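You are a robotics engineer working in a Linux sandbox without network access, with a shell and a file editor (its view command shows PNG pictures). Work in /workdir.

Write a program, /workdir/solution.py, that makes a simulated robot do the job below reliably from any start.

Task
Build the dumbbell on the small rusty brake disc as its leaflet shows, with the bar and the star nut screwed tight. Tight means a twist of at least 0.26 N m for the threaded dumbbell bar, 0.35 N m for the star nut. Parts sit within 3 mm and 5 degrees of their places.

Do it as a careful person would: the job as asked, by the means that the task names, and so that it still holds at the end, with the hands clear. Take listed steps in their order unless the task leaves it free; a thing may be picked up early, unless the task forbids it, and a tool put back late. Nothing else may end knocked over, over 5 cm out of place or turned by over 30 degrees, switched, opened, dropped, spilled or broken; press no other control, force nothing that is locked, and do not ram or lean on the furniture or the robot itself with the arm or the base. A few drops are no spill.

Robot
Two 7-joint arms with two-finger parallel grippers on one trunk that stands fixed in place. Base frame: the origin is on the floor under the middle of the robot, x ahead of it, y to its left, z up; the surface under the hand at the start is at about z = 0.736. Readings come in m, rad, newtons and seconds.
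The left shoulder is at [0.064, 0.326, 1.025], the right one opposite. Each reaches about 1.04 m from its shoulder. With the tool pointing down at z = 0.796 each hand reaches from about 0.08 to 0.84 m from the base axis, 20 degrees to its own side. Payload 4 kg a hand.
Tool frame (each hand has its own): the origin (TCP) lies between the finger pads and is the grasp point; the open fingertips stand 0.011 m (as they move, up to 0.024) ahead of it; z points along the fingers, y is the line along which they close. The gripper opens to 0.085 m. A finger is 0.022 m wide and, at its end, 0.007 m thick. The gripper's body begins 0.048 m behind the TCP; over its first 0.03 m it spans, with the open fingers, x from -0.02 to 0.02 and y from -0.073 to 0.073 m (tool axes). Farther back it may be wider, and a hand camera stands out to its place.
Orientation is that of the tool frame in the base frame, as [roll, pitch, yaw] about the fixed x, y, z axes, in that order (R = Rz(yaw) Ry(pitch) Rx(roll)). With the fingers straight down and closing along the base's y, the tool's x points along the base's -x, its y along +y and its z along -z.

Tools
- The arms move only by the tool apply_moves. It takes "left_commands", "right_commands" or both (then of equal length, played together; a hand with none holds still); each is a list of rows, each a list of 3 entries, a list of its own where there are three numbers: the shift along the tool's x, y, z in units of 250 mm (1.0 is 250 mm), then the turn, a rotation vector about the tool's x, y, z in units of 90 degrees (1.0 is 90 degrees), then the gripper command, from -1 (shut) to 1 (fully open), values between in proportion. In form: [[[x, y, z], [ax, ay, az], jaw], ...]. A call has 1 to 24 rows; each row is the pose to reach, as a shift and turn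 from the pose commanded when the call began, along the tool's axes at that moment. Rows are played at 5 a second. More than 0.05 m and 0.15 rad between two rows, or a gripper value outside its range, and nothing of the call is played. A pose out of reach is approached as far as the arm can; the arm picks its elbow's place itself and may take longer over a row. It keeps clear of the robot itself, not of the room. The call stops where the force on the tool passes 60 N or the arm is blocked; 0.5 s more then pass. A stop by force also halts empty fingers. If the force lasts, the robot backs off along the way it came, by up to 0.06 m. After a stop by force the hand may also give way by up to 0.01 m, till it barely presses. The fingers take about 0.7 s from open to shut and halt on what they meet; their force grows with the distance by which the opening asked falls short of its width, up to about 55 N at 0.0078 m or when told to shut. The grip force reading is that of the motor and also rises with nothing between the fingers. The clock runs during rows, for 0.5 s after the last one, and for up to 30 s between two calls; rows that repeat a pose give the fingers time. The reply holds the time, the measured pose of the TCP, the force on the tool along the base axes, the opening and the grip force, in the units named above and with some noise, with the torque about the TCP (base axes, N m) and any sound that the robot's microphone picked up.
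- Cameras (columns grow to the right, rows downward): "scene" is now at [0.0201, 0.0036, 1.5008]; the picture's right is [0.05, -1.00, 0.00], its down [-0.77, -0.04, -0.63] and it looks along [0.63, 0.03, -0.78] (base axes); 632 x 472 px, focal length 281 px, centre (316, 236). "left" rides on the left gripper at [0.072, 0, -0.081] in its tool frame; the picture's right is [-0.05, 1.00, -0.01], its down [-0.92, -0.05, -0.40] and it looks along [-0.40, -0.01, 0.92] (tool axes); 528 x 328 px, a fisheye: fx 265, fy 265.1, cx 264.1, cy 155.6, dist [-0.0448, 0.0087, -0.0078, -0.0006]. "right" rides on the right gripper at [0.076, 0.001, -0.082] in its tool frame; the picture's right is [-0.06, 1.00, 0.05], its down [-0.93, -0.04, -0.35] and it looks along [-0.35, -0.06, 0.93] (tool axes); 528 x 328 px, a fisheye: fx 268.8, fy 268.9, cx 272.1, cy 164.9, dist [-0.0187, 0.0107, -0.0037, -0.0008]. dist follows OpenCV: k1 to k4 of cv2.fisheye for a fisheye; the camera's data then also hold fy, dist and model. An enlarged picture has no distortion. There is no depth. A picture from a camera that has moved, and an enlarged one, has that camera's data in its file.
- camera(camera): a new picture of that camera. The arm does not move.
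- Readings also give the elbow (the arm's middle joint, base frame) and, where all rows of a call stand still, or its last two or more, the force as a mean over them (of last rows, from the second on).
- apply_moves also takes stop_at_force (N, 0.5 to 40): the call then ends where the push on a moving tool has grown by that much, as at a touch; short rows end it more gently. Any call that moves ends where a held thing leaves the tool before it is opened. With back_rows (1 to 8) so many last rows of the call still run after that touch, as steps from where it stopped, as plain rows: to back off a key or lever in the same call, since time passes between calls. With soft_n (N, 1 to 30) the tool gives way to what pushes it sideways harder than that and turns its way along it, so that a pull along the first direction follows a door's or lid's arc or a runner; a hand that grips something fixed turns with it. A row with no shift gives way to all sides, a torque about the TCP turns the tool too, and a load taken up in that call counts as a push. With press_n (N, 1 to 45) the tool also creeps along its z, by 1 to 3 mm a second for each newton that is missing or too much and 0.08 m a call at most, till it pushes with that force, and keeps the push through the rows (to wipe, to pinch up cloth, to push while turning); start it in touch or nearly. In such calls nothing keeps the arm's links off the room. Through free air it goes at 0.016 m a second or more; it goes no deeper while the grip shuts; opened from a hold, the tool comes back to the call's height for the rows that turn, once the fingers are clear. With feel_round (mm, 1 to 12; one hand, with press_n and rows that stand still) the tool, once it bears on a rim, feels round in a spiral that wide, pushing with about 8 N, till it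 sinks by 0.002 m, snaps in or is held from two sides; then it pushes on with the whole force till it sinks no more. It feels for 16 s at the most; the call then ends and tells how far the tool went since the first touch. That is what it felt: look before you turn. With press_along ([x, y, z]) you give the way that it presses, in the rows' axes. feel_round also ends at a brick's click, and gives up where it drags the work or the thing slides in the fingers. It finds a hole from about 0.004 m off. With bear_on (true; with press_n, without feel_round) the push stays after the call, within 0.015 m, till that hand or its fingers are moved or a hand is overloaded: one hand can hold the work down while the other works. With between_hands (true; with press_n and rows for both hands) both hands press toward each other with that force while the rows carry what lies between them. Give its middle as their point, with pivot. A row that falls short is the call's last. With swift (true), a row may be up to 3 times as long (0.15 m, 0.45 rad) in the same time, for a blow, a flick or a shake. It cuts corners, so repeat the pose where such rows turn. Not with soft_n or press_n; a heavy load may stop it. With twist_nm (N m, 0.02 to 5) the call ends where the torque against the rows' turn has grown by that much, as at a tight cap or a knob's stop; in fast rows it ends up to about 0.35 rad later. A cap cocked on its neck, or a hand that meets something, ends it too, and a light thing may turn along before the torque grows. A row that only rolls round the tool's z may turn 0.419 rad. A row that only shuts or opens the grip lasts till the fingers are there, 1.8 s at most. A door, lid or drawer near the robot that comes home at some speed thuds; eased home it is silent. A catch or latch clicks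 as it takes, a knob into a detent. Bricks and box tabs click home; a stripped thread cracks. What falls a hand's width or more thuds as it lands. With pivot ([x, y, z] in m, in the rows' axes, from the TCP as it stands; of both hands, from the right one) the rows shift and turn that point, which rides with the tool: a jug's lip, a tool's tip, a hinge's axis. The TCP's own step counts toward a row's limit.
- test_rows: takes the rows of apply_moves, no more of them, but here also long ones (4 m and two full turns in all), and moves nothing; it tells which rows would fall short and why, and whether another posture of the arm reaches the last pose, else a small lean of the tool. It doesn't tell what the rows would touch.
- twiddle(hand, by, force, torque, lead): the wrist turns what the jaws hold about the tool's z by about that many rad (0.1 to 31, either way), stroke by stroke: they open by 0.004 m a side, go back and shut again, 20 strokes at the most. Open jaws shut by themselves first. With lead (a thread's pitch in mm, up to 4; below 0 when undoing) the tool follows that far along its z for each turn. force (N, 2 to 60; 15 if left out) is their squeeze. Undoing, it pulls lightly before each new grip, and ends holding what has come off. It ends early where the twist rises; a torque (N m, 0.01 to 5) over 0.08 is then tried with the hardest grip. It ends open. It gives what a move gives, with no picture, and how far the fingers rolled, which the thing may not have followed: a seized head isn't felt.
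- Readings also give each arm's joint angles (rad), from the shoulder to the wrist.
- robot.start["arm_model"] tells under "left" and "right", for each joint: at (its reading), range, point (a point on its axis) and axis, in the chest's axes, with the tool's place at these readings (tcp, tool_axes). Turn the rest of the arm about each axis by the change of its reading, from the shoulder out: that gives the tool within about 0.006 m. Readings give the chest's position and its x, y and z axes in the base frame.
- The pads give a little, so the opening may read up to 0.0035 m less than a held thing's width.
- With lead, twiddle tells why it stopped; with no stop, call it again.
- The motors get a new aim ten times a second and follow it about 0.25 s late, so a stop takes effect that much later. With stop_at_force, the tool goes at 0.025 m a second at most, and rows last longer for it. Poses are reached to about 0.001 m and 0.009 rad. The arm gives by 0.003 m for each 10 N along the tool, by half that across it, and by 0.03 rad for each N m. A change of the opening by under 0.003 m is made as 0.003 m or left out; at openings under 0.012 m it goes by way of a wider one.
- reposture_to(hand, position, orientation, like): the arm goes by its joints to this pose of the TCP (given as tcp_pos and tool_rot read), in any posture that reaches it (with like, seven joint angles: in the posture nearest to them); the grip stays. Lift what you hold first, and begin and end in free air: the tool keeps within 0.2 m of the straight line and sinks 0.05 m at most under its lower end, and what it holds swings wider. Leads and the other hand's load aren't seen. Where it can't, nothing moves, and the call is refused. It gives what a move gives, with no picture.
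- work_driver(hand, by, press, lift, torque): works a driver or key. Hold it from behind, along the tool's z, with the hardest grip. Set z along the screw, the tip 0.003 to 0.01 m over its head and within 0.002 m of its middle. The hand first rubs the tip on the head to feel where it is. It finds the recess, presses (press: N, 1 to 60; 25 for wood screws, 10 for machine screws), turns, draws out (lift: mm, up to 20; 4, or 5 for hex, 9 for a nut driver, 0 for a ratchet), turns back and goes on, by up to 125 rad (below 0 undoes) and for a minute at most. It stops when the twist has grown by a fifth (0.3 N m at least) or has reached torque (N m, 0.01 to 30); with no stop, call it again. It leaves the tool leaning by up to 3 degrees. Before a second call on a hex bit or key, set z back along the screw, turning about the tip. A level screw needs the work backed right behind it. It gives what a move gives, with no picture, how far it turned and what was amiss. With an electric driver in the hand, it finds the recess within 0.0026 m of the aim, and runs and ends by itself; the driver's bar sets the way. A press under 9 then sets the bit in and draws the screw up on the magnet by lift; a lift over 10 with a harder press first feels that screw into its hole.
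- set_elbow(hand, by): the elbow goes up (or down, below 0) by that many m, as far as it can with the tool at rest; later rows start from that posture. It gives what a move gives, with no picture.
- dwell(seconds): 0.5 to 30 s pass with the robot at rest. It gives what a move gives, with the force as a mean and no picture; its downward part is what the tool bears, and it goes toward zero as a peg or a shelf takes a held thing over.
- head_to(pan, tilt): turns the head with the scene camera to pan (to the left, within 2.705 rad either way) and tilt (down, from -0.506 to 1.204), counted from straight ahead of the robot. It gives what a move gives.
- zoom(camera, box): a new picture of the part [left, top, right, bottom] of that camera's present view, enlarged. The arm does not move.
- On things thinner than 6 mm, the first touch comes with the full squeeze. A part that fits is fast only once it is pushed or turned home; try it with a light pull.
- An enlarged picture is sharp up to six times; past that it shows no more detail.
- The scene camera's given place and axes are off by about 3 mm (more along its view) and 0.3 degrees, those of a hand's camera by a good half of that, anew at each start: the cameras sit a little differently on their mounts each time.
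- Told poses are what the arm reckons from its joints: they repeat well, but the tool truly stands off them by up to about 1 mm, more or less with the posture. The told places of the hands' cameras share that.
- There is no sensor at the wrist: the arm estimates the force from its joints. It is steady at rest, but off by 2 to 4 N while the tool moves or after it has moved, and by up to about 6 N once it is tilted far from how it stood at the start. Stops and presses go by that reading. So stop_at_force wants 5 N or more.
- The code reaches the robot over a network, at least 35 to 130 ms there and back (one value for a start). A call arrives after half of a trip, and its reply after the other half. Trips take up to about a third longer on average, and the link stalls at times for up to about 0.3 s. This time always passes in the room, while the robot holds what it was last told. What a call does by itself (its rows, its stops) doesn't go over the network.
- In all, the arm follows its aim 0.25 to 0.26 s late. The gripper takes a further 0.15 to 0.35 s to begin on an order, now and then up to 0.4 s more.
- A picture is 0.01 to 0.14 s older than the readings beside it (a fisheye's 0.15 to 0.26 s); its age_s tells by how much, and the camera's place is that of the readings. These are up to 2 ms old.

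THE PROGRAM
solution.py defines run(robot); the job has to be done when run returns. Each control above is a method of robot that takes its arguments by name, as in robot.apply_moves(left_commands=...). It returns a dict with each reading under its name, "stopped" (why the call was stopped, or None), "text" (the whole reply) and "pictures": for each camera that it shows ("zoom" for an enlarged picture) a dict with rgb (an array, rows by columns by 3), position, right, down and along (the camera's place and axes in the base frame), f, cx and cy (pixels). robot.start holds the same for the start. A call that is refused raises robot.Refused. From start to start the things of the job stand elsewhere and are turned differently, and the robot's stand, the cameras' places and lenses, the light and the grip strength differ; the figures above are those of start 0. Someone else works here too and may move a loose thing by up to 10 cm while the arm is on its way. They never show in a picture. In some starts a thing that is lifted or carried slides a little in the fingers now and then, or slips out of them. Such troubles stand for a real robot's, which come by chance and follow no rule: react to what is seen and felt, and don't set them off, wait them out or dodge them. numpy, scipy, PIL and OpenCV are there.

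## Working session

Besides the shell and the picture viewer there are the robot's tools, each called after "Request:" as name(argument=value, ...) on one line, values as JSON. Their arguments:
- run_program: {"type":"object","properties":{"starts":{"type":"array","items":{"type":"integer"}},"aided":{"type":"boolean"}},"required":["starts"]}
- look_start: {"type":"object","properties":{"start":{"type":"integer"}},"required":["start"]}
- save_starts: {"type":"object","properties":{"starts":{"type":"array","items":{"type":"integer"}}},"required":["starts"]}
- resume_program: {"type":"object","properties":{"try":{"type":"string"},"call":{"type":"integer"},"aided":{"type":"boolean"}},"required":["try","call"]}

Start 0 reads:
time_s: 0.0
left_tcp_pos: [0.462, 0.2854, 1.0477]
left_tool_rot: [-3.14, 0.0, 3.14]
left_ft_force: [0.0, 0.0, 0.0]
left_moment: [0.0, 0.0, 0.0]
left_gripper_width: 0.0851
left_finger_force: 0.0
left_joint angles: [2.342, -0.805, 1.398, 1.604, 0.792, 1.67, 2.227]
left_elbow: [0.2761, 0.537, 1.321]
right_tcp_pos: [0.4994, -0.2151, 1.0389]
right_tool_rot: [3.141, 0.0, 3.14]
right_ft_force: [0.0, 0.0, 0.0]
right_moment: [0.0, 0.0, 0.0]
right_gripper_width: 0.0851
right_finger_force: 0.1
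right_joint angles: [-0.358, 0.548, -1.031, 1.415, 0.468, 1.438, 2.473]
right_elbow: [0.2581, -0.4129, 1.3869]
chest position: [0.0, -0.0002, 1.0248]
chest axes: [[1.0, -0.0002, 0.0], [0.0002, 1.0, 0.0], [0.0, 0.0, 1.0]]
head pan, tilt: [0.049, 0.887]
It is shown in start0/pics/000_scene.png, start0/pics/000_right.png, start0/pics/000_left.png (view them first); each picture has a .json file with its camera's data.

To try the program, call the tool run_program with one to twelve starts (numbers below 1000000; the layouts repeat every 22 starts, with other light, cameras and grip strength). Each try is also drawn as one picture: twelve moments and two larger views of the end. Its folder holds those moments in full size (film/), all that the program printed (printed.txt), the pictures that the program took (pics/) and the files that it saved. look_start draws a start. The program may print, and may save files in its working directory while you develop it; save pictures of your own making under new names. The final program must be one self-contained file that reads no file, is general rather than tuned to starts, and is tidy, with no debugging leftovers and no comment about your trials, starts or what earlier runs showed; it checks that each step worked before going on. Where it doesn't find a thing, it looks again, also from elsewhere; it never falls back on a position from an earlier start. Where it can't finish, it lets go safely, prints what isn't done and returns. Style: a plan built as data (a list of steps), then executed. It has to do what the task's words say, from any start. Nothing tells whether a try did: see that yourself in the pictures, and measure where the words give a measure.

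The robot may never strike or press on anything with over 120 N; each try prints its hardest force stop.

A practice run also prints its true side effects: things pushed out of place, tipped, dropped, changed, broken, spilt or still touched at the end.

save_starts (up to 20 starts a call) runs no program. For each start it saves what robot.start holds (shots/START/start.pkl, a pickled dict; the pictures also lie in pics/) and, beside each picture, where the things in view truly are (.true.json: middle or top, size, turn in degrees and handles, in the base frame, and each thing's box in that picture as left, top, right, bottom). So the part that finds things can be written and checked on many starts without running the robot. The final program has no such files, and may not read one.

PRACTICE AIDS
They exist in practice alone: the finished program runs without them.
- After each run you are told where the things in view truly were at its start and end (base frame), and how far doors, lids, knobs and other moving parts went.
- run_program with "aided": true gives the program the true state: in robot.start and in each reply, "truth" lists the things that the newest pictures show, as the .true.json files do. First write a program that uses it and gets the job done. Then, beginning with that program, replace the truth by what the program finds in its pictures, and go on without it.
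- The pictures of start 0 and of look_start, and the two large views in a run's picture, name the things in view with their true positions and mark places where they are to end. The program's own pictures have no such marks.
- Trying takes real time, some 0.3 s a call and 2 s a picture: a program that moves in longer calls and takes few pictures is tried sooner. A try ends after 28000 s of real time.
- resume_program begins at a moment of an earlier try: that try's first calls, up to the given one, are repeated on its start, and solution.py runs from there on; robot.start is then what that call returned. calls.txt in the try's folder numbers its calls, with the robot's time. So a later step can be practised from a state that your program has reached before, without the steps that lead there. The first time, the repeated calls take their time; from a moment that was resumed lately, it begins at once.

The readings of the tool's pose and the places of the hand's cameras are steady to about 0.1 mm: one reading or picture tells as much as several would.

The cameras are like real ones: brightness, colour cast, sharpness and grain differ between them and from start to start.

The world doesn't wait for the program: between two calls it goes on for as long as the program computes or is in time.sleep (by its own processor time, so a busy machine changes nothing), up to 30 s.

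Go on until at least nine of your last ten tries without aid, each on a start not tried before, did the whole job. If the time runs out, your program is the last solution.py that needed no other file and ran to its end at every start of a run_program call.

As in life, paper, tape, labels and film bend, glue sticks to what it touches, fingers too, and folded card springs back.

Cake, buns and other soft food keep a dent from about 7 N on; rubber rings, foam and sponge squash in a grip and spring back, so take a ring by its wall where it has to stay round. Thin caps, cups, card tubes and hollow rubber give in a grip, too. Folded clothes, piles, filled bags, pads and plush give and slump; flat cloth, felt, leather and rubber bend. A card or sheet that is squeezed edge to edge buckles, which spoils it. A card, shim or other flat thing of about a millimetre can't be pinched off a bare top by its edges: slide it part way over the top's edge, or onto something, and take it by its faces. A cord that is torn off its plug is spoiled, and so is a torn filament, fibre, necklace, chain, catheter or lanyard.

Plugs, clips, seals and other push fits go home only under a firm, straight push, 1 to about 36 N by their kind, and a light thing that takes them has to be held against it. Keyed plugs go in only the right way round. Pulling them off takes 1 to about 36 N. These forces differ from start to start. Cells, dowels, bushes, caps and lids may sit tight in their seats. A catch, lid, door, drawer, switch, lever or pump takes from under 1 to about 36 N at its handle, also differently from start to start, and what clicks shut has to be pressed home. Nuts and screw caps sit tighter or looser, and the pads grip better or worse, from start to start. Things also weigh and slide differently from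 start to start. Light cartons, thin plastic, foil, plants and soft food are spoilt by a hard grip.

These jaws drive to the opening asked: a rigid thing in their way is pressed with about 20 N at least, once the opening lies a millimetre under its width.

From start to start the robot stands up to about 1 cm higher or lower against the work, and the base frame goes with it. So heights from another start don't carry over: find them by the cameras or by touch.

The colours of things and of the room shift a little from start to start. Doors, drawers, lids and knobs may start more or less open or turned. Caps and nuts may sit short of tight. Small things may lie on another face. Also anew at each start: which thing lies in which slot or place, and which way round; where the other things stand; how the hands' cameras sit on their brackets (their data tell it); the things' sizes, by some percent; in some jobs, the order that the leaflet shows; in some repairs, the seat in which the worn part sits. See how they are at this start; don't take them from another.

```bash
cd /workdir && ls -laR . | head -50 && cat start0/pics/*.json; nproc; python3 -c "import cv2, scipy, numpy; print(cv2.__version__, scipy.__version__, numpy.__version__)"
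```

```text
.:
total 16
drwxr-xr-x  4 agent agent 4096 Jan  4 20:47 .
drwxr-xr-x 22 root  root  4096 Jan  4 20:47 ..
drwxr-xr-x  2 agent agent 4096 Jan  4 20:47 pics
drwxr-xr-x  3 agent agent 4096 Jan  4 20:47 start0

./pics:
total 8
drwxr-xr-x 2 agent agent 4096 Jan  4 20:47 .
drwxr-xr-x 4 agent agent 4096 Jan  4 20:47 ..

./start0:
total 12
drwxr-xr-x 3 agent agent 4096 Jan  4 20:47 .
drwxr-xr-x 4 agent agent 4096 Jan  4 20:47 ..
drwxr-xr-x 2 agent agent 4096 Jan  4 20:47 pics

./start0/pics:
total 952
drwxr-xr-x 2 agent agent   4096 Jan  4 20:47 .
drwxr-xr-x 3 agent agent   4096 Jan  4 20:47 ..
-rw-r--r-- 1 agent agent    277 Jan  1  1970 000_left.json
-rw-r--r-- 1 agent agent 252249 Jan  1  1970 000_left.png
-rw-r--r-- 1 agent agent    278 Jan  1  1970 000_right.json
-rw-r--r-- 1 agent agent 248455 Jan  1  1970 000_right.png
-rw-r--r-- 1 agent agent    197 Jan  1  1970 000_scene.json
-rw-r--r-- 1 agent agent 448740 Jan  1  1970 000_scene.png
{"position": [0.3905, 0.2866, 1.1273], "right": [0.0546, 0.9985, 0.0053], "down": [0.9163, -0.0522, 0.3973], "along": [0.3969, -0.0169, -0.9177], "f": 265.0, "cx": 264.1, "cy": 155.6, "fy": 265.1, "dist": [-0.0448, 0.0087, -0.0078, -0.0006], "model": "fisheye", "age_s": 0.189}{"position": [0.4236, -0.2146, 1.1219], "right": [0.0603, 0.9971, -0.0461], "down": [0.935, -0.0402, 0.3524], "along": [0.3495, -0.0644, -0.9347], "f": 268.8, "cx": 272.1, "cy": 164.9, "fy": 268.9, "dist": [-0.0187, 0.0107, -0.0037, -0.0008], "model": "fisheye", "age_s": 0.207}{"position": [0.0201, 0.0036, 1.5008], "right": [0.0478, -0.9989, 0.0], "down": [-0.7742, -0.037, -0.6319], "along": [0.6312, 0.0302, -0.7751], "f": 280.6, "cx": 316.0, "cy": 236.0, "age_s": 0.075}2
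4.12.0 1.16.1 2.3.5
```

View /workdir/start0/pics/000_scene.png

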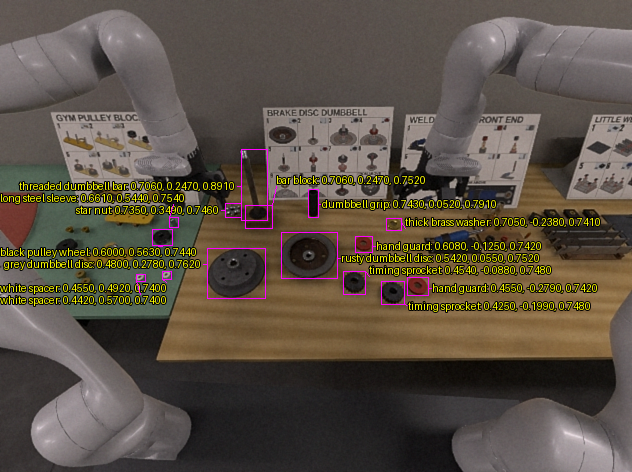

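View /workdir/start0/pics/000_right.png

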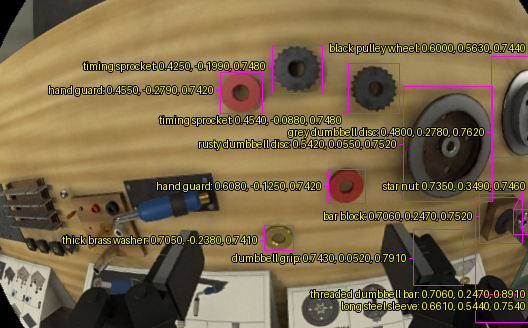

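View /workdir/start0/pics/000_left.png

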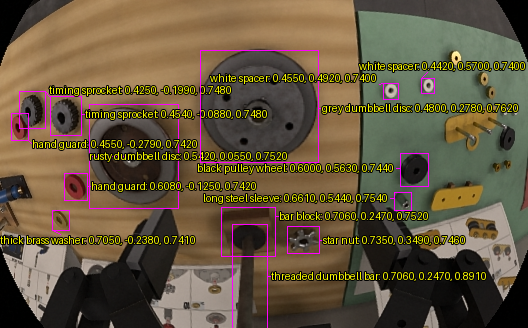

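```bash
cd /workdir && cat > solution.py <<'EOF'
import numpy as np
def run(robot):
    print({k:(v if k not in('pictures',) else list(v)) for k,v in robot.start.items()})
    r=robot.zoom(camera="scene", box=[255,100,400,208])
    print(r['text'])
    r=robot.zoom(camera="scene", box=[260,105,340,165])
    r=robot.zoom(camera="scene", box=[320,105,400,165])
    r=robot.zoom(camera="scene", box=[260,145,340,205])
    r=robot.zoom(camera="scene", box=[320,145,400,205])
    r=robot.zoom(camera="scene", box=[195,140,335,245])
    r=robot.zoom(camera="scene", box=[195,215,345,320])
    r=robot.zoom(camera="scene", box=[325,210,445,310])
EOF
```

```text
(no output)
```

Request:
run_program(starts=[0], aided=true)

```text
start 0: the program ran to its end; ended at 1 s after 8 calls; force stops 0; side effects: none; picture: runs/001_start0/film.png
truly, at the start (base frame, m): rusty dumbbell disc middle [0.542, 0.055, 0.752], turned -78.0 degrees; timing sprocket middle [0.454, -0.088, 0.748], turned -90.0 degrees; hand guard middle [0.608, -0.125, 0.742], turned -83.0 degrees; dumbbell grip middle [0.743, 0.052, 0.791], turned -135.0 degrees; hand guard middle [0.455, -0.279, 0.742], turned -58.0 degrees; timing sprocket middle [0.425, -0.199, 0.748], turned -64.0 degrees; grey dumbbell disc middle [0.48, 0.278, 0.762], turned -119.0 degrees; thick brass washer middle [0.705, -0.238, 0.741], turned -68.0 degrees; threaded dumbbell bar middle [0.706, 0.247, 0.891], turned 31.0 degrees; star nut middle [0.735, 0.349, 0.746], turned -105.0 degrees; white spacer middle [0.455, 0.492, 0.74], turned -69.0 degrees; bar block middle [0.706, 0.247, 0.752], turned -85.0 degrees; white spacer middle [0.442, 0.57, 0.74], turned -110.0 degrees; black pulley wheel middle [0.6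, 0.563, 0.744], turned -42.0 degrees; long steel sleeve middle [0.661, 0.544, 0.754], turned -83.0 degrees
truly, at the end (base frame, m): rusty dumbbell disc middle [0.542, 0.055, 0.752], turned -78.0 degrees; timing sprocket middle [0.454, -0.088, 0.748], turned -90.0 degrees; hand guard middle [0.608, -0.125, 0.742], turned -83.0 degrees; dumbbell grip middle [0.743, 0.052, 0.791], turned -135.0 degrees; hand guard middle [0.455, -0.279, 0.742], turned -58.0 degrees; timing sprocket middle [0.425, -0.199, 0.748], turned -64.0 degrees; grey dumbbell disc middle [0.48, 0.278, 0.762], turned -119.0 degrees; thick brass washer middle [0.705, -0.238, 0.741], turned -68.0 degrees; threaded dumbbell bar middle [0.706, 0.247, 0.891], turned 31.0 degrees; star nut middle [0.735, 0.349, 0.746], turned -105.0 degrees; white spacer middle [0.455, 0.492, 0.74], turned -69.0 degrees; bar block middle [0.706, 0.247, 0.752], turned -85.0 degrees; white spacer middle [0.442, 0.57, 0.74], turned -110.0 degrees; black pulley wheel middle [0.6, 0.563, 0.744], turned -42.0 degrees; long steel sleeve middle [0.661, 0.544, 0.754], turned -83.0 degrees
ze': [0.061, 0.058, 0.021], 'yaw': -105.0, 'tilt': 0, 'foot_top_z': [0.736, 0.757]}, {'name': 'white spacer', 'centre': [0.455, 0.492, 0.74], 'size': [0.023, 0.022, 0.008], 'yaw': -69.0, 'tilt': 0, 'foot_top_z': [0.736, 0.744]}, {'name': 'bar block', 'centre': [0.706, 0.247, 0.752], 'size': [0.084, 0.084, 0.031], 'yaw': -85.0, 'tilt': 0, 'foot_top_z': [0.736, 0.767]}, {'name': 'white spacer', 'centre': [0.442, 0.57, 0.74], 'size': [0.023, 0.022, 0.008], 'yaw': -110.0, 'tilt': 0, 'foot_top_z': [0.736, 0.744]}, {'name': 'black pulley wheel', 'centre': [0.6, 0.563, 0.744], 'size': [0.057, 0.057, 0.017], 'yaw': -42.0, 'tilt': 0, 'foot_top_z':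 [0.736, 0.753]}, {'name': 'long steel sleeve', 'centre': [0.661, 0.544, 0.754], 'size': [0.018, 0.017, 0.037], 'yaw': -83.0, 'tilt': 0, 'foot_top_z': [0.736, 0.772]}], 'pictures': ['scene', 'right', 'left'], 'arm_model': {'left': {'at': [2.34206, -0.80372, 1.39836, 1.60448, 0.79238, 1.67028, 2.22774], 'range': [[-3.05433, 3.05433], [-2.19911, 2.19911], [-3.05433, 3.05433], [0.03491, 2.53073], [-3.05433, 3.05433], [-2.04204, 2.04204], [-3.05433, 3.05433]], 'point': [[0.06, 0.33, -0.1284], [0.0639, 0.3263, 0.0], [0.174, 0.4304, 0.146], [0.2758, 0.5366, 0.2965], [0.3983, 0.3698, 0.3219], [0.4623, 0.2861, 0.3325], [0.4621, 0.2858, 0.1651]], 'axis': [[0.0, 0.0, -1.0], [0.717, -0.6971, 0.0], [0.5019, 0.5162, 0.694], [0.5997, 0.3706, -0.7093], [0.6061, -0.7891, 0.1001], [0.7931, 0.609, -0.0011], [-0.0004, -0.0013, -1.0]], 'slides': [False, False, False, False, False, False, False], 'tcp': [0.4621, 0.2856, 0.023], 'tool_axes': [[-1.0, 0.0021, 0.0004], [0.0021, 1.0, -0.0013], [-0.0004, -0.0013, -1.0]]}, 'right': {'at': [-0.35744, 0.54768, -1.03062, 1.41494, 0.46775, 1.4378, 2.47313], 'range': [[-3.05433, 3.05433], [-2.19911, 2.19911], [-3.05433, 3.05433], [0.03491, 2.53073], [-3.05433, 3.05433], [-2.04204, 2.04204], [-3.05433, 3.05433]], 'point': [[0.06, -0.33, -0.1284], [0.0581, -0.335, 0.0], [0.1585, -0.3793, 0.1796], [0.2579, -0.413, 0.3621], [0.4169, -0.2803, 0.3374], [0.4993, -0.2152, 0.3234], [0.4993, -0.215, 0.156]], 'axis': [[0.0, 0.0, 1.0], [0.3499, 0.9368, 0.0], [-0.4877, 0.1822, -0.8538], [-0.506, 0.7379, 0.4465], [-0.7784, -0.6137, 0.1321], [-0.6191, 0.7853, -0.0004], [-0.0007, -0.0001, 1.0]], 'slides': [False, False, False, False, False, False, False], 'tcp': [0.4994, -0.215, 0.0139], 'tool_axes': [[-1.0, 0.0007, -0.0007], [0.0007, 1.0, 0.0001], [0.0007, 0.0001, -1.0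]]}}}
4.36 times; it has an f, cx and cy of its own
```

Request:
save_starts(starts=[0,1,2,3,4,5,6,7,8,9,10,11])

```text
shots/0: start.pkl, pics/000_scene.true.json, pics/000_right.true.json, pics/000_left.true.json
shots/1: start.pkl, pics/000_scene.true.json, pics/000_right.true.json, pics/000_left.true.json
shots/2: start.pkl, pics/000_scene.true.json, pics/000_right.true.json, pics/000_left.true.json
shots/3: start.pkl, pics/000_scene.true.json, pics/000_right.true.json, pics/000_left.true.json
shots/4: start.pkl, pics/000_scene.true.json, pics/000_right.true.json, pics/000_left.true.json
shots/5: start.pkl, pics/000_scene.true.json, pics/000_right.true.json, pics/000_left.true.json
shots/6: start.pkl, pics/000_scene.true.json, pics/000_right.true.json, pics/000_left.true.json
shots/7: start.pkl, pics/000_scene.true.json, pics/000_right.true.json, pics/000_left.true.json
shots/8: start.pkl, pics/000_scene.true.json, pics/000_right.true.json, pics/000_left.true.json
shots/9: start.pkl, pics/000_scene.true.json, pics/000_right.true.json, pics/000_left.true.json
shots/10: start.pkl, pics/000_scene.true.json, pics/000_right.true.json, pics/000_left.true.json
shots/11: start.pkl, pics/000_scene.true.json, pics/000_right.true.json, pics/000_left.true.json
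```

```bash
cd /workdir && ls -R runs/001_start0; cat runs/001_start0/printed.txt | head -c 6000; echo; cat shots/0/pics/000_scene.true.json; cat runs/001_start0/pics/001*.json; cat runs/001_start0/calls.txt
```

```text
runs/001_start0:
calls.txt
film
film.png
pics
printed.txt
solution.py

runs/001_start0/film:
00_0s.png
01_0s.png
02_0s.png
03_0s.png
04_0s.png
05_0s.png
06_1s.png
07_1s.png
08_1s.png
09_1s.png
10_1s.png
11_1s.png

runs/001_start0/pics:
000_left.json
000_left.png
000_right.json
000_right.png
000_scene.json
000_scene.png
001_zoom.json
001_zoom.png
002_zoom.json
002_zoom.png
003_zoom.json
003_zoom.png
004_zoom.json
004_zoom.png
005_zoom.json
005_zoom.png
006_zoom.json
006_zoom.png
007_zoom.json
007_zoom.png
008_zoom.json
008_zoom.png
{'stopped': None, 'text': 'time_s: 0.0\nleft_tcp_pos: [0.462, 0.2854, 1.0477]\nleft_tool_rot: [-3.14, 0.0, 3.14]\nleft_ft_force: [0.0, 0.0, 0.0]\nleft_moment: [0.0, 0.0, 0.0]\nleft_gripper_width: 0.0851\nleft_finger_force: 0.0\nleft_joint angles: [2.342, -0.805, 1.398, 1.604, 0.792, 1.67, 2.227]\nleft_elbow: [0.2761, 0.537, 1.321]\nright_tcp_pos: [0.4994, -0.2151, 1.0389]\nright_tool_rot: [3.141, 0.0, 3.14]\nright_ft_force: [0.0, 0.0, 0.0]\nright_moment: [0.0, 0.0, 0.0]\nright_gripper_width: 0.0851\nright_finger_force: 0.1\nright_joint angles: [-0.358, 0.548, -1.031, 1.415, 0.468, 1.438, 2.473]\nright_elbow: [0.2581, -0.4129, 1.3869]\nchest position: [0.0, -0.0002, 1.0248]\nchest axes: [[1.0, -0.0002, 0.0], [0.0002, 1.0, 0.0], [0.0, 0.0, 1.0]]\nhead pan, tilt: [0.049, 0.887]', 'time_s': 0.0, 'left_tcp_pos': [0.462, 0.2854, 1.0477], 'left_tool_rot': [-3.14, 0.0, 3.14], 'left_ft_force': [0.0, 0.0, 0.0], 'left_moment': [0.0, 0.0, 0.0], 'left_gripper_width': 0.0851, 'left_finger_force': 0.0, 'left_joint angles': [2.342, -0.805, 1.398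, 1.604, 0.792, 1.67, 2.227], 'left_elbow': [0.2761, 0.537, 1.321], 'right_tcp_pos': [0.4994, -0.2151, 1.0389], 'right_tool_rot': [3.141, 0.0, 3.14], 'right_ft_force': [0.0, 0.0, 0.0], 'right_moment': [0.0, 0.0, 0.0], 'right_gripper_width': 0.0851, 'right_finger_force': 0.1, 'right_joint angles': [-0.358, 0.548, -1.031, 1.415, 0.468, 1.438, 2.473], 'right_elbow': [0.2581, -0.4129, 1.3869], 'chest position': [0.0, -0.0002, 1.0248], 'chest axes': [[1.0, -0.0002, 0.0], [0.0002, 1.0, 0.0], [0.0, 0.0, 1.0]], 'head pan, tilt': [0.049, 0.887], 'truth': [{'name': 'rusty dumbbell disc', 'centre': [0.542, 0.055, 0.752], 'size': [0.178, 0.178, 0.031], 'yaw': -78.0, 'tilt': 0, 'foot_top_z': [0.736, 0.767]}, {'name': 'timing sprocket', 'centre': [0.454, -0.088, 0.748], 'size': [0.065, 0.065, 0.025], 'yaw': -90.0, 'tilt': 0, 'foot_top_z': [0.736, 0.761]}, {'name': 'hand guard', 'centre': [0.608, -0.125, 0.742], 'size': [0.057, 0.057, 0.013], 'yaw': -83.0, 'tilt': 0, 'foot_top_z': [0.736, 0.748]}, {'name': 'dumbbell grip', 'centre': [0.743, 0.052, 0.791], 'size': [0.035, 0.033, 0.11], 'yaw': -135.0, 'tilt': 0, 'foot_top_z': [0.736, 0.846]}, {'name': 'hand guard', 'centre': [0.455, -0.279, 0.742], 'size': [0.057, 0.057, 0.013], 'yaw': -58.0, 'tilt': 0, 'foot_top_z': [0.736, 0.748]}, {'name': 'timing sprocket', 'centre': [0.425, -0.199, 0.748], 'size': [0.065, 0.065, 0.025], 'yaw': -64.0, 'tilt': 0, 'foot_top_z': [0.736, 0.761]}, {'name': 'grey dumbbell disc', 'centre': [0.48, 0.278, 0.762], 'size': [0.178, 0.178, 0.052], 'yaw': -119.0, 'tilt': 0, 'foot_top_z': [0.736, 0.788]}, {'name': 'thick brass washer', 'centre': [0.705, -0.238, 0.741], 'size': [0.05, 0.05, 0.009], 'yaw': -68.0, 'tilt': 0, 'foot_top_z': [0.736, 0.745]}, {'name': 'threaded dumbbell bar', 'centre': [0.706, 0.247, 0.891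], 'size': [0.063, 0.063, 0.274], 'yaw': 31.0, 'tilt': 0, 'foot_top_z': [0.754, 1.028]}, {'name': 'star nut', 'centre': [0.735, 0.349, 0.746], 'size': [0.061, 0.058, 0.021], 'yaw': -105.0, 'tilt': 0, 'foot_top_z': [0.736, 0.757]}, {'name': 'white spacer', 'centre': [0.455, 0.492, 0.74], 'size': [0.023, 0.022, 0.008], 'yaw': -69.0, 'tilt': 0, 'foot_top_z': [0.736, 0.744]}, {'name': 'bar block', 'centre': [0.706, 0.247, 0.752], 'size': [0.084, 0.084, 0.031], 'yaw': -85.0, 'tilt': 0, 'foot_top_z': [0.736, 0.767]}, {'name': 'white spacer', 'centre': [0.442, 0.57, 0.74], 'size': [0.023, 0.022, 0.008], 'yaw': -110.0, 'tilt': 0, 'foot_top_z': [0.736, 0.744]}, {'name': 'black pulley wheel', 'centre': [0.6, 0.563, 0.744], 'size': [0.057, 0.057, 0.017], 'yaw': -42.0, 'tilt': 0, 'foot_top_z': [0.736, 0.753]}, {'name': 'long steel sleeve', 'centre': [0.661, 0.544, 0.754], 'size': [0.018, 0.017, 0.037], 'yaw': -83.0, 'tilt': 0, 'foot_top_z': [0.736, 0.772]}], 'pictures': ['scene', 'right', 'left'], 'arm_model': {'left': {'at': [2.34206, -0.80372, 1.39836, 1.60448, 0.79238, 1.67028, 2.22774], 'range': [[-3.05433, 3.05433], [-2.19911, 2.19911], [-3.05433, 3.05433], [0.03491, 2.53073], [-3.05433, 3.05433], [-2.04204, 2.04204], [-3.05433, 3.05433]], 'point': [[0.06, 0.33, -0.1284], [0.0639, 0.3263, 0.0], [0.174, 0.4304, 0.146], [0.2758, 0.5366, 0.2965], [0.3983, 0.3698, 0.3219], [0.4623, 0.2861, 0.3325], [0.4621, 0.2858, 0.1651]], 'axis': [[0.0, 0.0, -1.0], [0.717, -0.6971, 0.0], [0.5019, 0.5162, 0.694], [0.5997, 0.3706, -0.7093], [0.6061, -0.7891, 0.1001], [0.7931, 0.609, -0.0011], [-0.0004, -0.0013, -1.0]], 'slides': [False, False, False, False, False, False, False], 'tcp': [0.4621, 0.2856, 0.023], 'tool_axes': [[-1.0, 0.0021, 0.0004], [0.0021, 1.0, -0.0013], [-0.0004, -0.0013, -1.0]]},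 'right': {'at': [-0.35744, 0.54768, -1.03062, 1.41494, 0.46775, 1.4378, 2.47313], 'range': [[-3.05433, 3.05433], [-2.19911, 2.19911], [-3.05433, 3.05433], [0.03491, 2.53073], [-3.05433, 3.05433], [-2.04204, 2.04204], [-3.05433, 3.05433]], 'point': [[0.06, -0.33, -0.1284], [0.0581, -0.335, 0.0], [0.1585, -0.3793, 0.1796], [0.2579, -0.413, 0.3621], [0.4169, -0.2803, 0.3374], [0.4993, -0.2152, 0.3234], [0.4993, -0.215, 0.156]], 'axis': [[0.0, 0.0, 1.0], [0.3499, 0.9368, 0.0], [-0.4877, 0.1822, -0.8538], [-0.506, 0.7379, 0.4465], [-0.7784, -0.6137, 0.1321], [-0.6191, 0.7853, -0.0004], [-0.0007, -0.0001, 1.0]], 'slides': [False, False, False, False, False, False, False], 'tcp': [0.4994, -0.215, 0.0139], 'tool_axes': [[-1.0, 0.0007, -0.0007], [0.0007, 1.0, 0.0001], [0.0007, 0.0001, -1.0]]}}}
4.36 times; it has an f, cx and cy of its own

{"time_s": 0.0, "things": [{"name": "rusty dumbbell disc", "centre": [0.542, 0.055, 0.752], "size": [0.178, 0.178, 0.031], "yaw": -78.0, "tilt": 0, "foot_top_z": [0.736, 0.767], "box": [281, 232, 337, 278]}, {"name": "timing sprocket", "centre": [0.454, -0.088, 0.748], "size": [0.065, 0.065, 0.025], "yaw": -90.0, "tilt": 0, "foot_top_z": [0.736, 0.761], "box": [343, 271, 365, 294]}, {"name": "hand guard", "centre": [0.608, -0.125, 0.742], "size": [0.057, 0.057, 0.013], "yaw": -83.0, "tilt": 0, "foot_top_z": [0.736, 0.748], "box": [355, 236, 372, 252]}, {"name": "dumbbell grip", "centre": [0.743, 0.052, 0.791], "size": [0.035, 0.033, 0.11], "yaw": -135.0, "tilt": 0, "foot_top_z": [0.736, 0.846], "box": [308, 189, 318, 217]}, {"name": "hand guard", "centre": [0.455, -0.279, 0.742], "size": [0.057, 0.057, 0.013], "yaw": -58.0, "tilt": 0, "foot_top_z": [0.736, 0.748], "box": [407, 277, 428, 295]}, {"name": "timing sprocket", "centre": [0.425, -0.199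, 0.748], "size": [0.065, 0.065, 0.025], "yaw": -64.0, "tilt": 0, "foot_top_z": [0.736, 0.761], "box": [381, 281, 404, 304]}, {"name": "grey dumbbell disc", "centre": [0.48, 0.278, 0.762], "size": [0.178, 0.178, 0.052], "yaw": -119.0, "tilt": 0, "foot_top_z": [0.736, 0.788], "box": [207, 248, 265, 298]}, {"name": "thick brass washer", "centre": [0.705, -0.238, 0.741], "size": [0.05, 0.05, 0.009], "yaw": -68.0, "tilt": 0, "foot_top_z": [0.736, 0.745], "box": [386, 218, 401, 230]}, {"name": "threaded dumbbell bar", "centre": [0.706, 0.247, 0.891], "size": [0.063, 0.063, 0.274], "yaw": 31.0, "tilt": 0, "foot_top_z": [0.754, 1.028], "box": [241, 149, 267, 220]}, {"name": "star nut", "centre": [0.735, 0.349, 0.746], "size": [0.061, 0.058, 0.021], "yaw": -105.0, "tilt": 0, "foot_top_z": [0.736, 0.757], "box": [225, 203, 241, 217]}, {"name": "white spacer", "centre": [0.455, 0.492, 0.74], "size": [0.023, 0.022, 0.008], "yaw": -69.0, "tilt": 0, "foot_top_z": [0.736, 0.744], "box": [162, 271, 171, 279]}, {"name": "bar block", "centre": [0.706, 0.247, 0.752], "size": [0.084, 0.084, 0.031], "yaw": -85.0, "tilt": 0, "foot_top_z": [0.736, 0.767], "box": [245, 205, 272, 228]}, {"name": "white spacer", "centre": [0.442, 0.57, 0.74], "size": [0.023, 0.022, 0.008], "yaw": -110.0, "tilt": 0, "foot_top_z": [0.736, 0.744], "box": [136, 274, 145, 281]}, {"name": "black pulley wheel", "centre": [0.6, 0.563, 0.744], "size": [0.057, 0.057, 0.017], "yaw": -42.0, "tilt": 0, "foot_top_z": [0.736, 0.753], "box": [152, 229, 172, 245]}, {"name": "long steel sleeve", "centre": [0.661, 0.544, 0.754], "size": [0.018, 0.017, 0.037], "yaw": -83.0, "tilt": 0, "foot_top_z": [0.736, 0.772], "box": [169, 217, 178, 227]}]}{"position": [0.0202, 0.0036, 1.5008], "right": [0.048, -0.9988, 0.0], "down": [-0.7742,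 -0.0372, -0.6319], "along": [0.6311, 0.0303, -0.7751], "f": 1223.1, "cx": 265.9, "cy": 593.4, "age_s": 0.069}1 0.1 s zoom
2 0.1 s zoom
3 0.2 s zoom
4 0.3 s zoom
5 0.4 s zoom
6 0.5 s zoom
7 0.5 s zoom
8 0.6 s zoom
```

View /workdir/runs/001_start0/film.png

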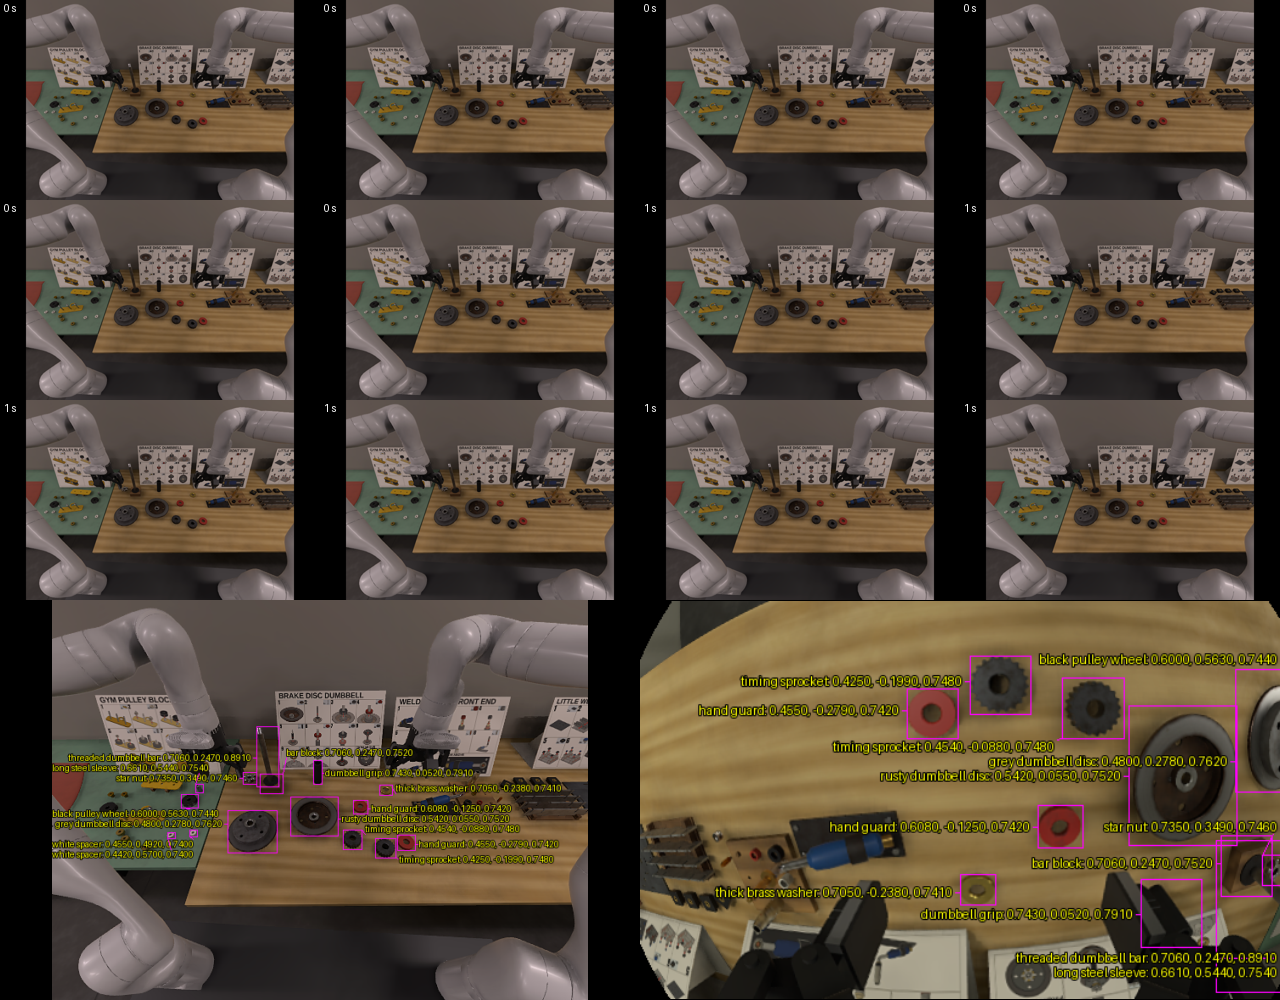

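View /workdir/runs/001_start0/pics/001_zoom.png

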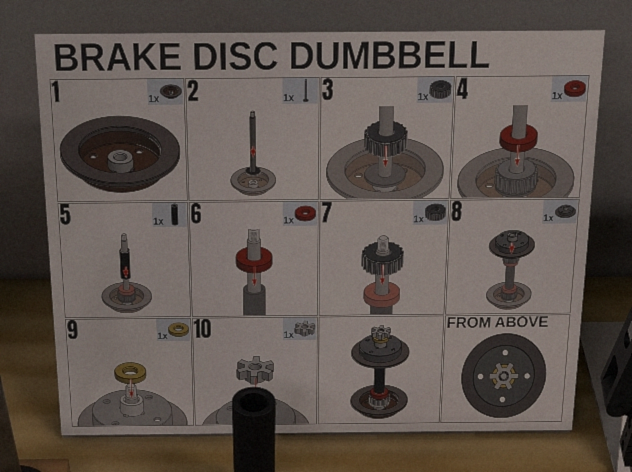

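```bash
cd /workdir && mkdir -p tmp && cat > mont.py <<'EOF'
import sys
from PIL import Image
def mont(files,out,cols=2,scale=1.0):
    ims=[Image.open(f).convert('RGB') if isinstance(f,str) else Image.fromarray(f) for f in files]
    ims=[i.resize((int(i.width*scale),int(i.height*scale)),Image.LANCZOS) for i in ims]
    w=max(i.width for i in ims);h=max(i.height for i in ims)
    rows=(len(ims)+cols-1)//cols
    M=Image.new('RGB',(w*cols,h*rows))
    for k,i in enumerate(ims): M.paste(i,((k%cols)*w,(k//cols)*h))
    M.save(out)
if __name__=='__main__':
    mont(sys.argv[4:],sys.argv[1],int(sys.argv[2]),float(sys.argv[3]))
EOF
python3 mont.py tmp/a.png 2 1 runs/001_start0/pics/00[2-5]_zoom.png; python3 mont.py tmp/b.png 2 1 runs/001_start0/pics/00[6-8]_zoom.png
```

```text
(no output)
```

View /workdir/tmp/a.png

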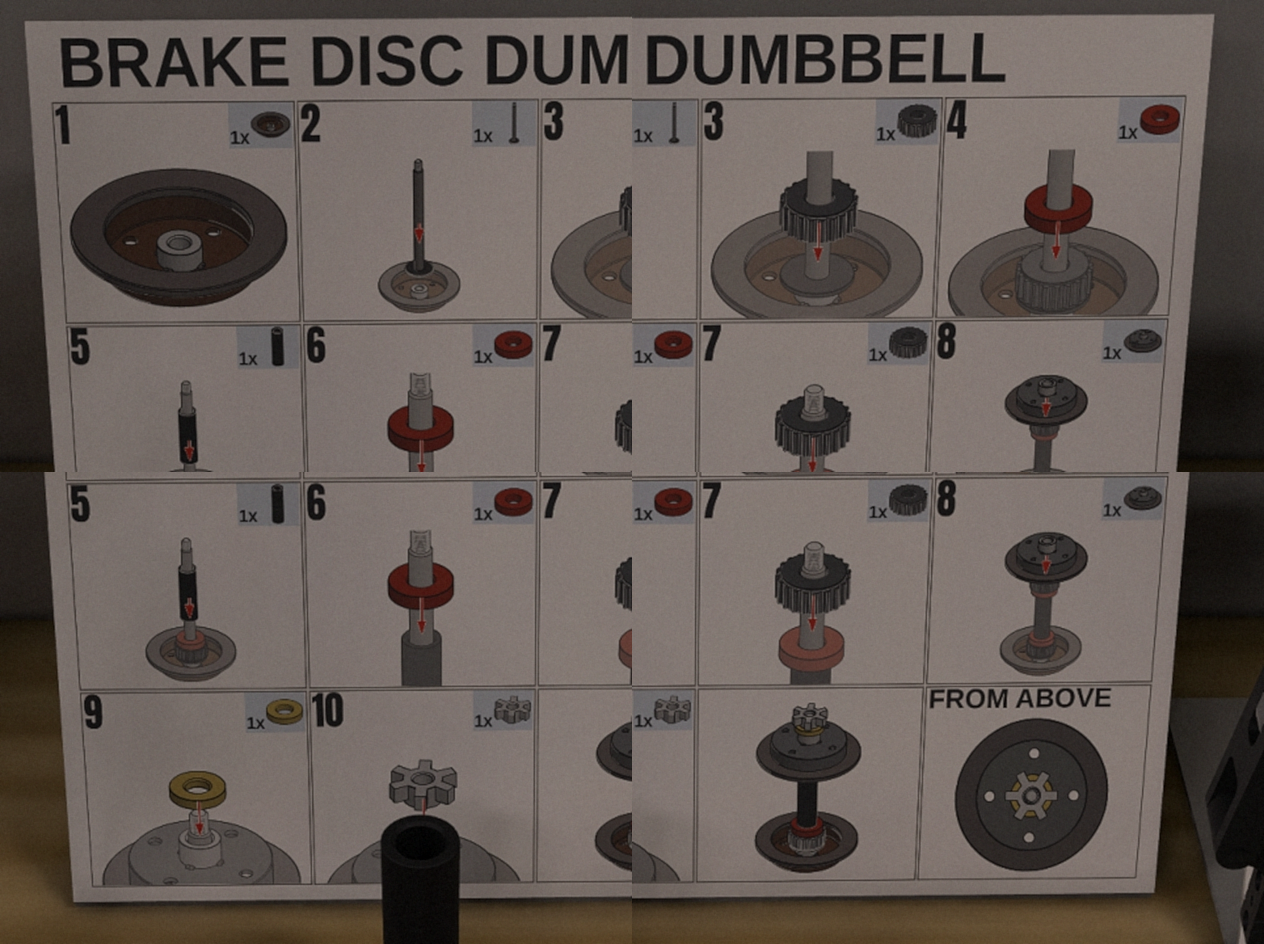

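View /workdir/tmp/b.png

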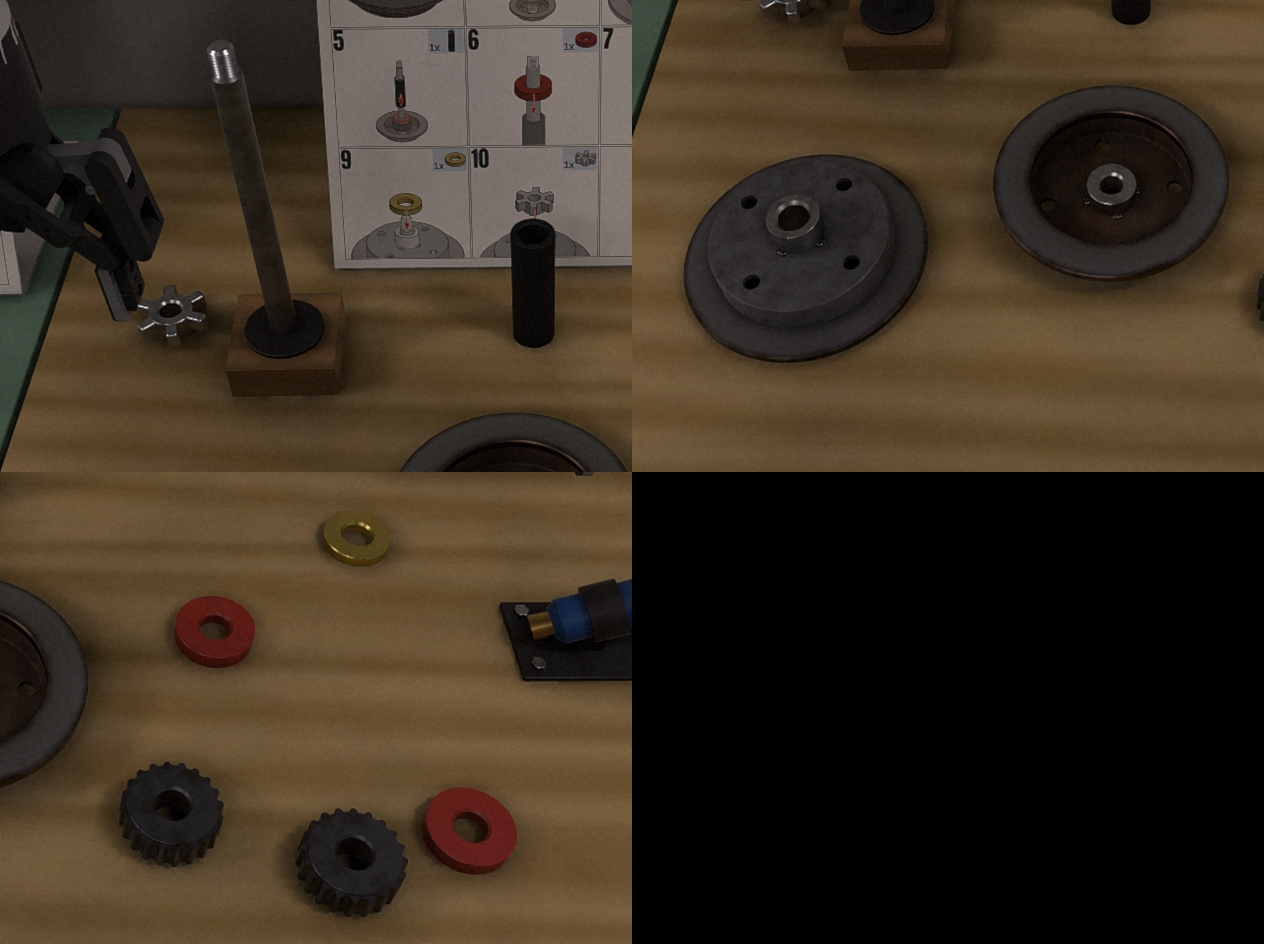

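```bash
cd /workdir; ls shots/1/pics; python3 mont.py tmp/a.png 3 0.9 shots/{1,2,3,4,5,6,7,8,9}/pics/000_scene.png; cat > lay.py <<'EOF'
import json,glob,sys,pickle
names=['rusty dumbbell disc','threaded dumbbell bar','bar block','timing sprocket','hand guard','dumbbell grip','grey dumbbell disc','thick brass washer','star nut']
for s in map(int,sys.argv[1:]):
    T=json.load(open(f'shots/{s}/pics/000_scene.true.json'))['things']
    st=pickle.load(open(f'shots/{s}/start.pkl','rb'))
    print('start',s,st['left_tcp_pos'],st['right_tcp_pos'],st['head pan, tilt'],st['left_joint angles'],st['right_joint angles'])
    for n in names:
        for t in T:
            if t['name']==n: print('   ',n[:14].ljust(14),t['centre'][:2],t['size'],t['foot_top_z'],t['yaw'],t['tilt'])
EOF
python3 lay.py 1 2 3 4 5
```

```text
000_left.json
000_left.png
000_left.true.json
000_right.json
000_right.png
000_right.true.json
000_scene.json
000_scene.png
000_scene.true.json
start 1 [0.5055, 0.1994, 1.0274] [0.4259, -0.1746, 1.0863] [-0.094, 0.892] [-0.162, 0.482, -0.712, 1.412, 0.314, 1.363, 2.585] [-0.131, 0.272, -0.707, 1.48, 0.176, 1.452, 2.562]
    rusty dumbbell [0.568, 0.025] [0.157, 0.157, 0.028] [0.742, 0.77] -92.0 0
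    threaded dumbb [0.722, 0.135] [0.055, 0.055, 0.241] [0.758, 0.999] -159.0 0
    bar block      [0.722, 0.135] [0.074, 0.074, 0.028] [0.742, 0.77] -122.0 0
    timing sprocke [0.4, -0.057] [0.057, 0.057, 0.022] [0.742, 0.765] -143.0 0
    timing sprocke [0.488, -0.235] [0.057, 0.057, 0.022] [0.742, 0.765] -104.0 0
    hand guard     [0.713, -0.19] [0.05, 0.05, 0.011] [0.742, 0.753] -93.0 0
    hand guard     [0.621, -0.262] [0.05, 0.05, 0.011] [0.742, 0.753] -75.0 0
    dumbbell grip  [0.609, -0.109] [0.031, 0.029, 0.097] [0.742, 0.839] -116.0 0
    grey dumbbell  [0.534, 0.241] [0.157, 0.157, 0.046] [0.742, 0.789] -96.0 0
    thick brass wa [0.511, -0.332] [0.044, 0.044, 0.008] [0.742, 0.751] -57.0 0
    star nut       [0.753, 0.275] [0.054, 0.051, 0.018] [0.742, 0.761] -91.0 0
start 2 [0.4213, 0.1838, 1.0849] [0.4497, -0.0926, 1.0796] [0.154, 0.897] [-0.284, 0.291, -0.894, 1.503, 0.227, 1.454, 2.525] [0.309, 0.375, -0.361, 1.311, 0.129, 1.478, 2.485]
    rusty dumbbell [0.51, 0.062] [0.176, 0.176, 0.031] [0.741, 0.772] -90.0 0
    threaded dumbb [0.666, 0.23] [0.062, 0.062, 0.27] [0.758, 1.029] 51.0 0
    bar block      [0.666, 0.23] [0.083, 0.083, 0.031] [0.741, 0.772] -126.0 0
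    timing sprocke [0.478, -0.074] [0.064, 0.064, 0.025] [0.741, 0.766] -89.0 0
    timing sprocke [0.363, -0.063] [0.064, 0.064, 0.025] [0.741, 0.766] -100.0 0
    hand guard     [0.69, -0.075] [0.056, 0.056, 0.012] [0.741, 0.753] -93.0 0
    hand guard     [0.686, -0.226] [0.056, 0.056, 0.012] [0.741, 0.753] -84.0 0
    dumbbell grip  [0.587, -0.115] [0.034, 0.033, 0.109] [0.741, 0.85] -98.0 0
    grey dumbbell  [0.454, 0.302] [0.176, 0.176, 0.052] [0.741, 0.793] -118.0 0
    thick brass wa [0.59, -0.192] [0.05, 0.05, 0.009] [0.741, 0.75] -96.0 0
    star nut       [0.609, 0.377] [0.06, 0.057, 0.021] [0.741, 0.761] -98.0 0
start 3 [0.4307, 0.1609, 1.1028] [0.4208, -0.1856, 1.1154] [0.131, 0.857] [0.049, 0.264, -0.51, 1.405, 0.127, 1.506, 2.59] [-0.093, 0.225, -0.606, 1.422, 0.124, 1.531, 2.635]
    rusty dumbbell [0.564, 0.028] [0.183, 0.183, 0.032] [0.739, 0.772] -95.0 0
    threaded dumbb [0.718, 0.127] [0.065, 0.065, 0.281] [0.758, 1.039] 50.0 0
    timing sprocke [0.514, -0.123] [0.067, 0.067, 0.026] [0.739, 0.765] -71.0 0
    timing sprocke [0.431, -0.108] [0.067, 0.067, 0.026] [0.739, 0.765] -65.0 0
    hand guard     [0.712, -0.136] [0.058, 0.058, 0.013] [0.739, 0.752] -92.0 0
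    hand guard     [0.702, -0.283] [0.058, 0.058, 0.013] [0.739, 0.752] -101.0 0
    dumbbell grip  [0.72, -0.022] [0.036, 0.034, 0.113] [0.739, 0.852] -46.0 0
    grey dumbbell  [0.503, 0.265] [0.183, 0.183, 0.054] [0.739, 0.793] -92.0 0
    thick brass wa [0.485, -0.223] [0.052, 0.052, 0.01] [0.739, 0.749] -117.0 0
    star nut       [0.711, 0.315] [0.063, 0.06, 0.022] [0.739, 0.761] -89.0 0
start 4 [0.4985, 0.2158, 1.053] [0.498, -0.2171, 1.0276] [0.211, 0.901] [-0.077, 0.394, -0.496, 1.393, 0.185, 1.4, 2.721] [-0.304, 0.501, -0.887, 1.45, 0.389, 1.374, 2.543]
    rusty dumbbell [0.566, 0.038] [0.159, 0.159, 0.028] [0.742, 0.77] -62.0 0
    threaded dumbb [0.767, 0.059] [0.056, 0.056, 0.245] [0.758, 1.002] -72.0 0
    bar block      [0.767, 0.059] [0.075, 0.075, 0.028] [0.742, 0.77] -58.0 0
    timing sprocke [0.545, -0.123] [0.058, 0.058, 0.022] [0.742, 0.764] -73.0 0
    timing sprocke [0.532, -0.212] [0.058, 0.058, 0.022] [0.742, 0.764] -92.0 0
    hand guard     [0.738, -0.121] [0.051, 0.051, 0.011] [0.742, 0.753] -98.0 0
    hand guard     [0.754, -0.234] [0.051, 0.051, 0.011] [0.742, 0.753] -78.0 0
    dumbbell grip  [0.684, -0.092] [0.031, 0.029, 0.098] [0.742, 0.84] -81.0 0
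    grey dumbbell  [0.533, 0.218] [0.159, 0.159, 0.047] [0.742, 0.789] -87.0 0
    thick brass wa [0.444, -0.197] [0.045, 0.045, 0.008] [0.742, 0.75] -95.0 0
    star nut       [0.582, 0.378] [0.054, 0.052, 0.019] [0.742, 0.761] -87.0 0
start 5 [0.4194, 0.1884, 1.0978] [0.4325, -0.1564, 1.0667] [0.087, 0.871] [0.129, 0.192, -0.304, 1.487, 0.058, 1.473, 2.71] [-0.014, 0.302, -0.613, 1.492, 0.175, 1.403, 2.534]
    rusty dumbbell [0.546, 0.033] [0.17, 0.17, 0.03] [0.741, 0.771] -88.0 0
    threaded dumbb [0.72, 0.081] [0.06, 0.06, 0.261] [0.758, 1.018] 14.0 0
    timing sprocke [0.496, -0.115] [0.062, 0.062, 0.024] [0.741, 0.765] -83.0 0
    timing sprocke [0.411, -0.174] [0.062, 0.062, 0.024] [0.741, 0.765] -40.0 0
    hand guard     [0.672, -0.162] [0.054, 0.054, 0.012] [0.741, 0.753] -118.0 0
    hand guard     [0.583, -0.316] [0.054, 0.054, 0.012] [0.741, 0.753] -71.0 0
    dumbbell grip  [0.681, -0.048] [0.033, 0.031, 0.105] [0.741, 0.845] -81.0 0
    grey dumbbell  [0.452, 0.236] [0.17, 0.17, 0.05] [0.741, 0.791] -120.0 0
    thick brass wa [0.475, -0.28] [0.048, 0.048, 0.009] [0.741, 0.75] -61.0 0
    star nut       [0.67, 0.245] [0.058, 0.055, 0.02] [0.741, 0.761] -75.0 0
```

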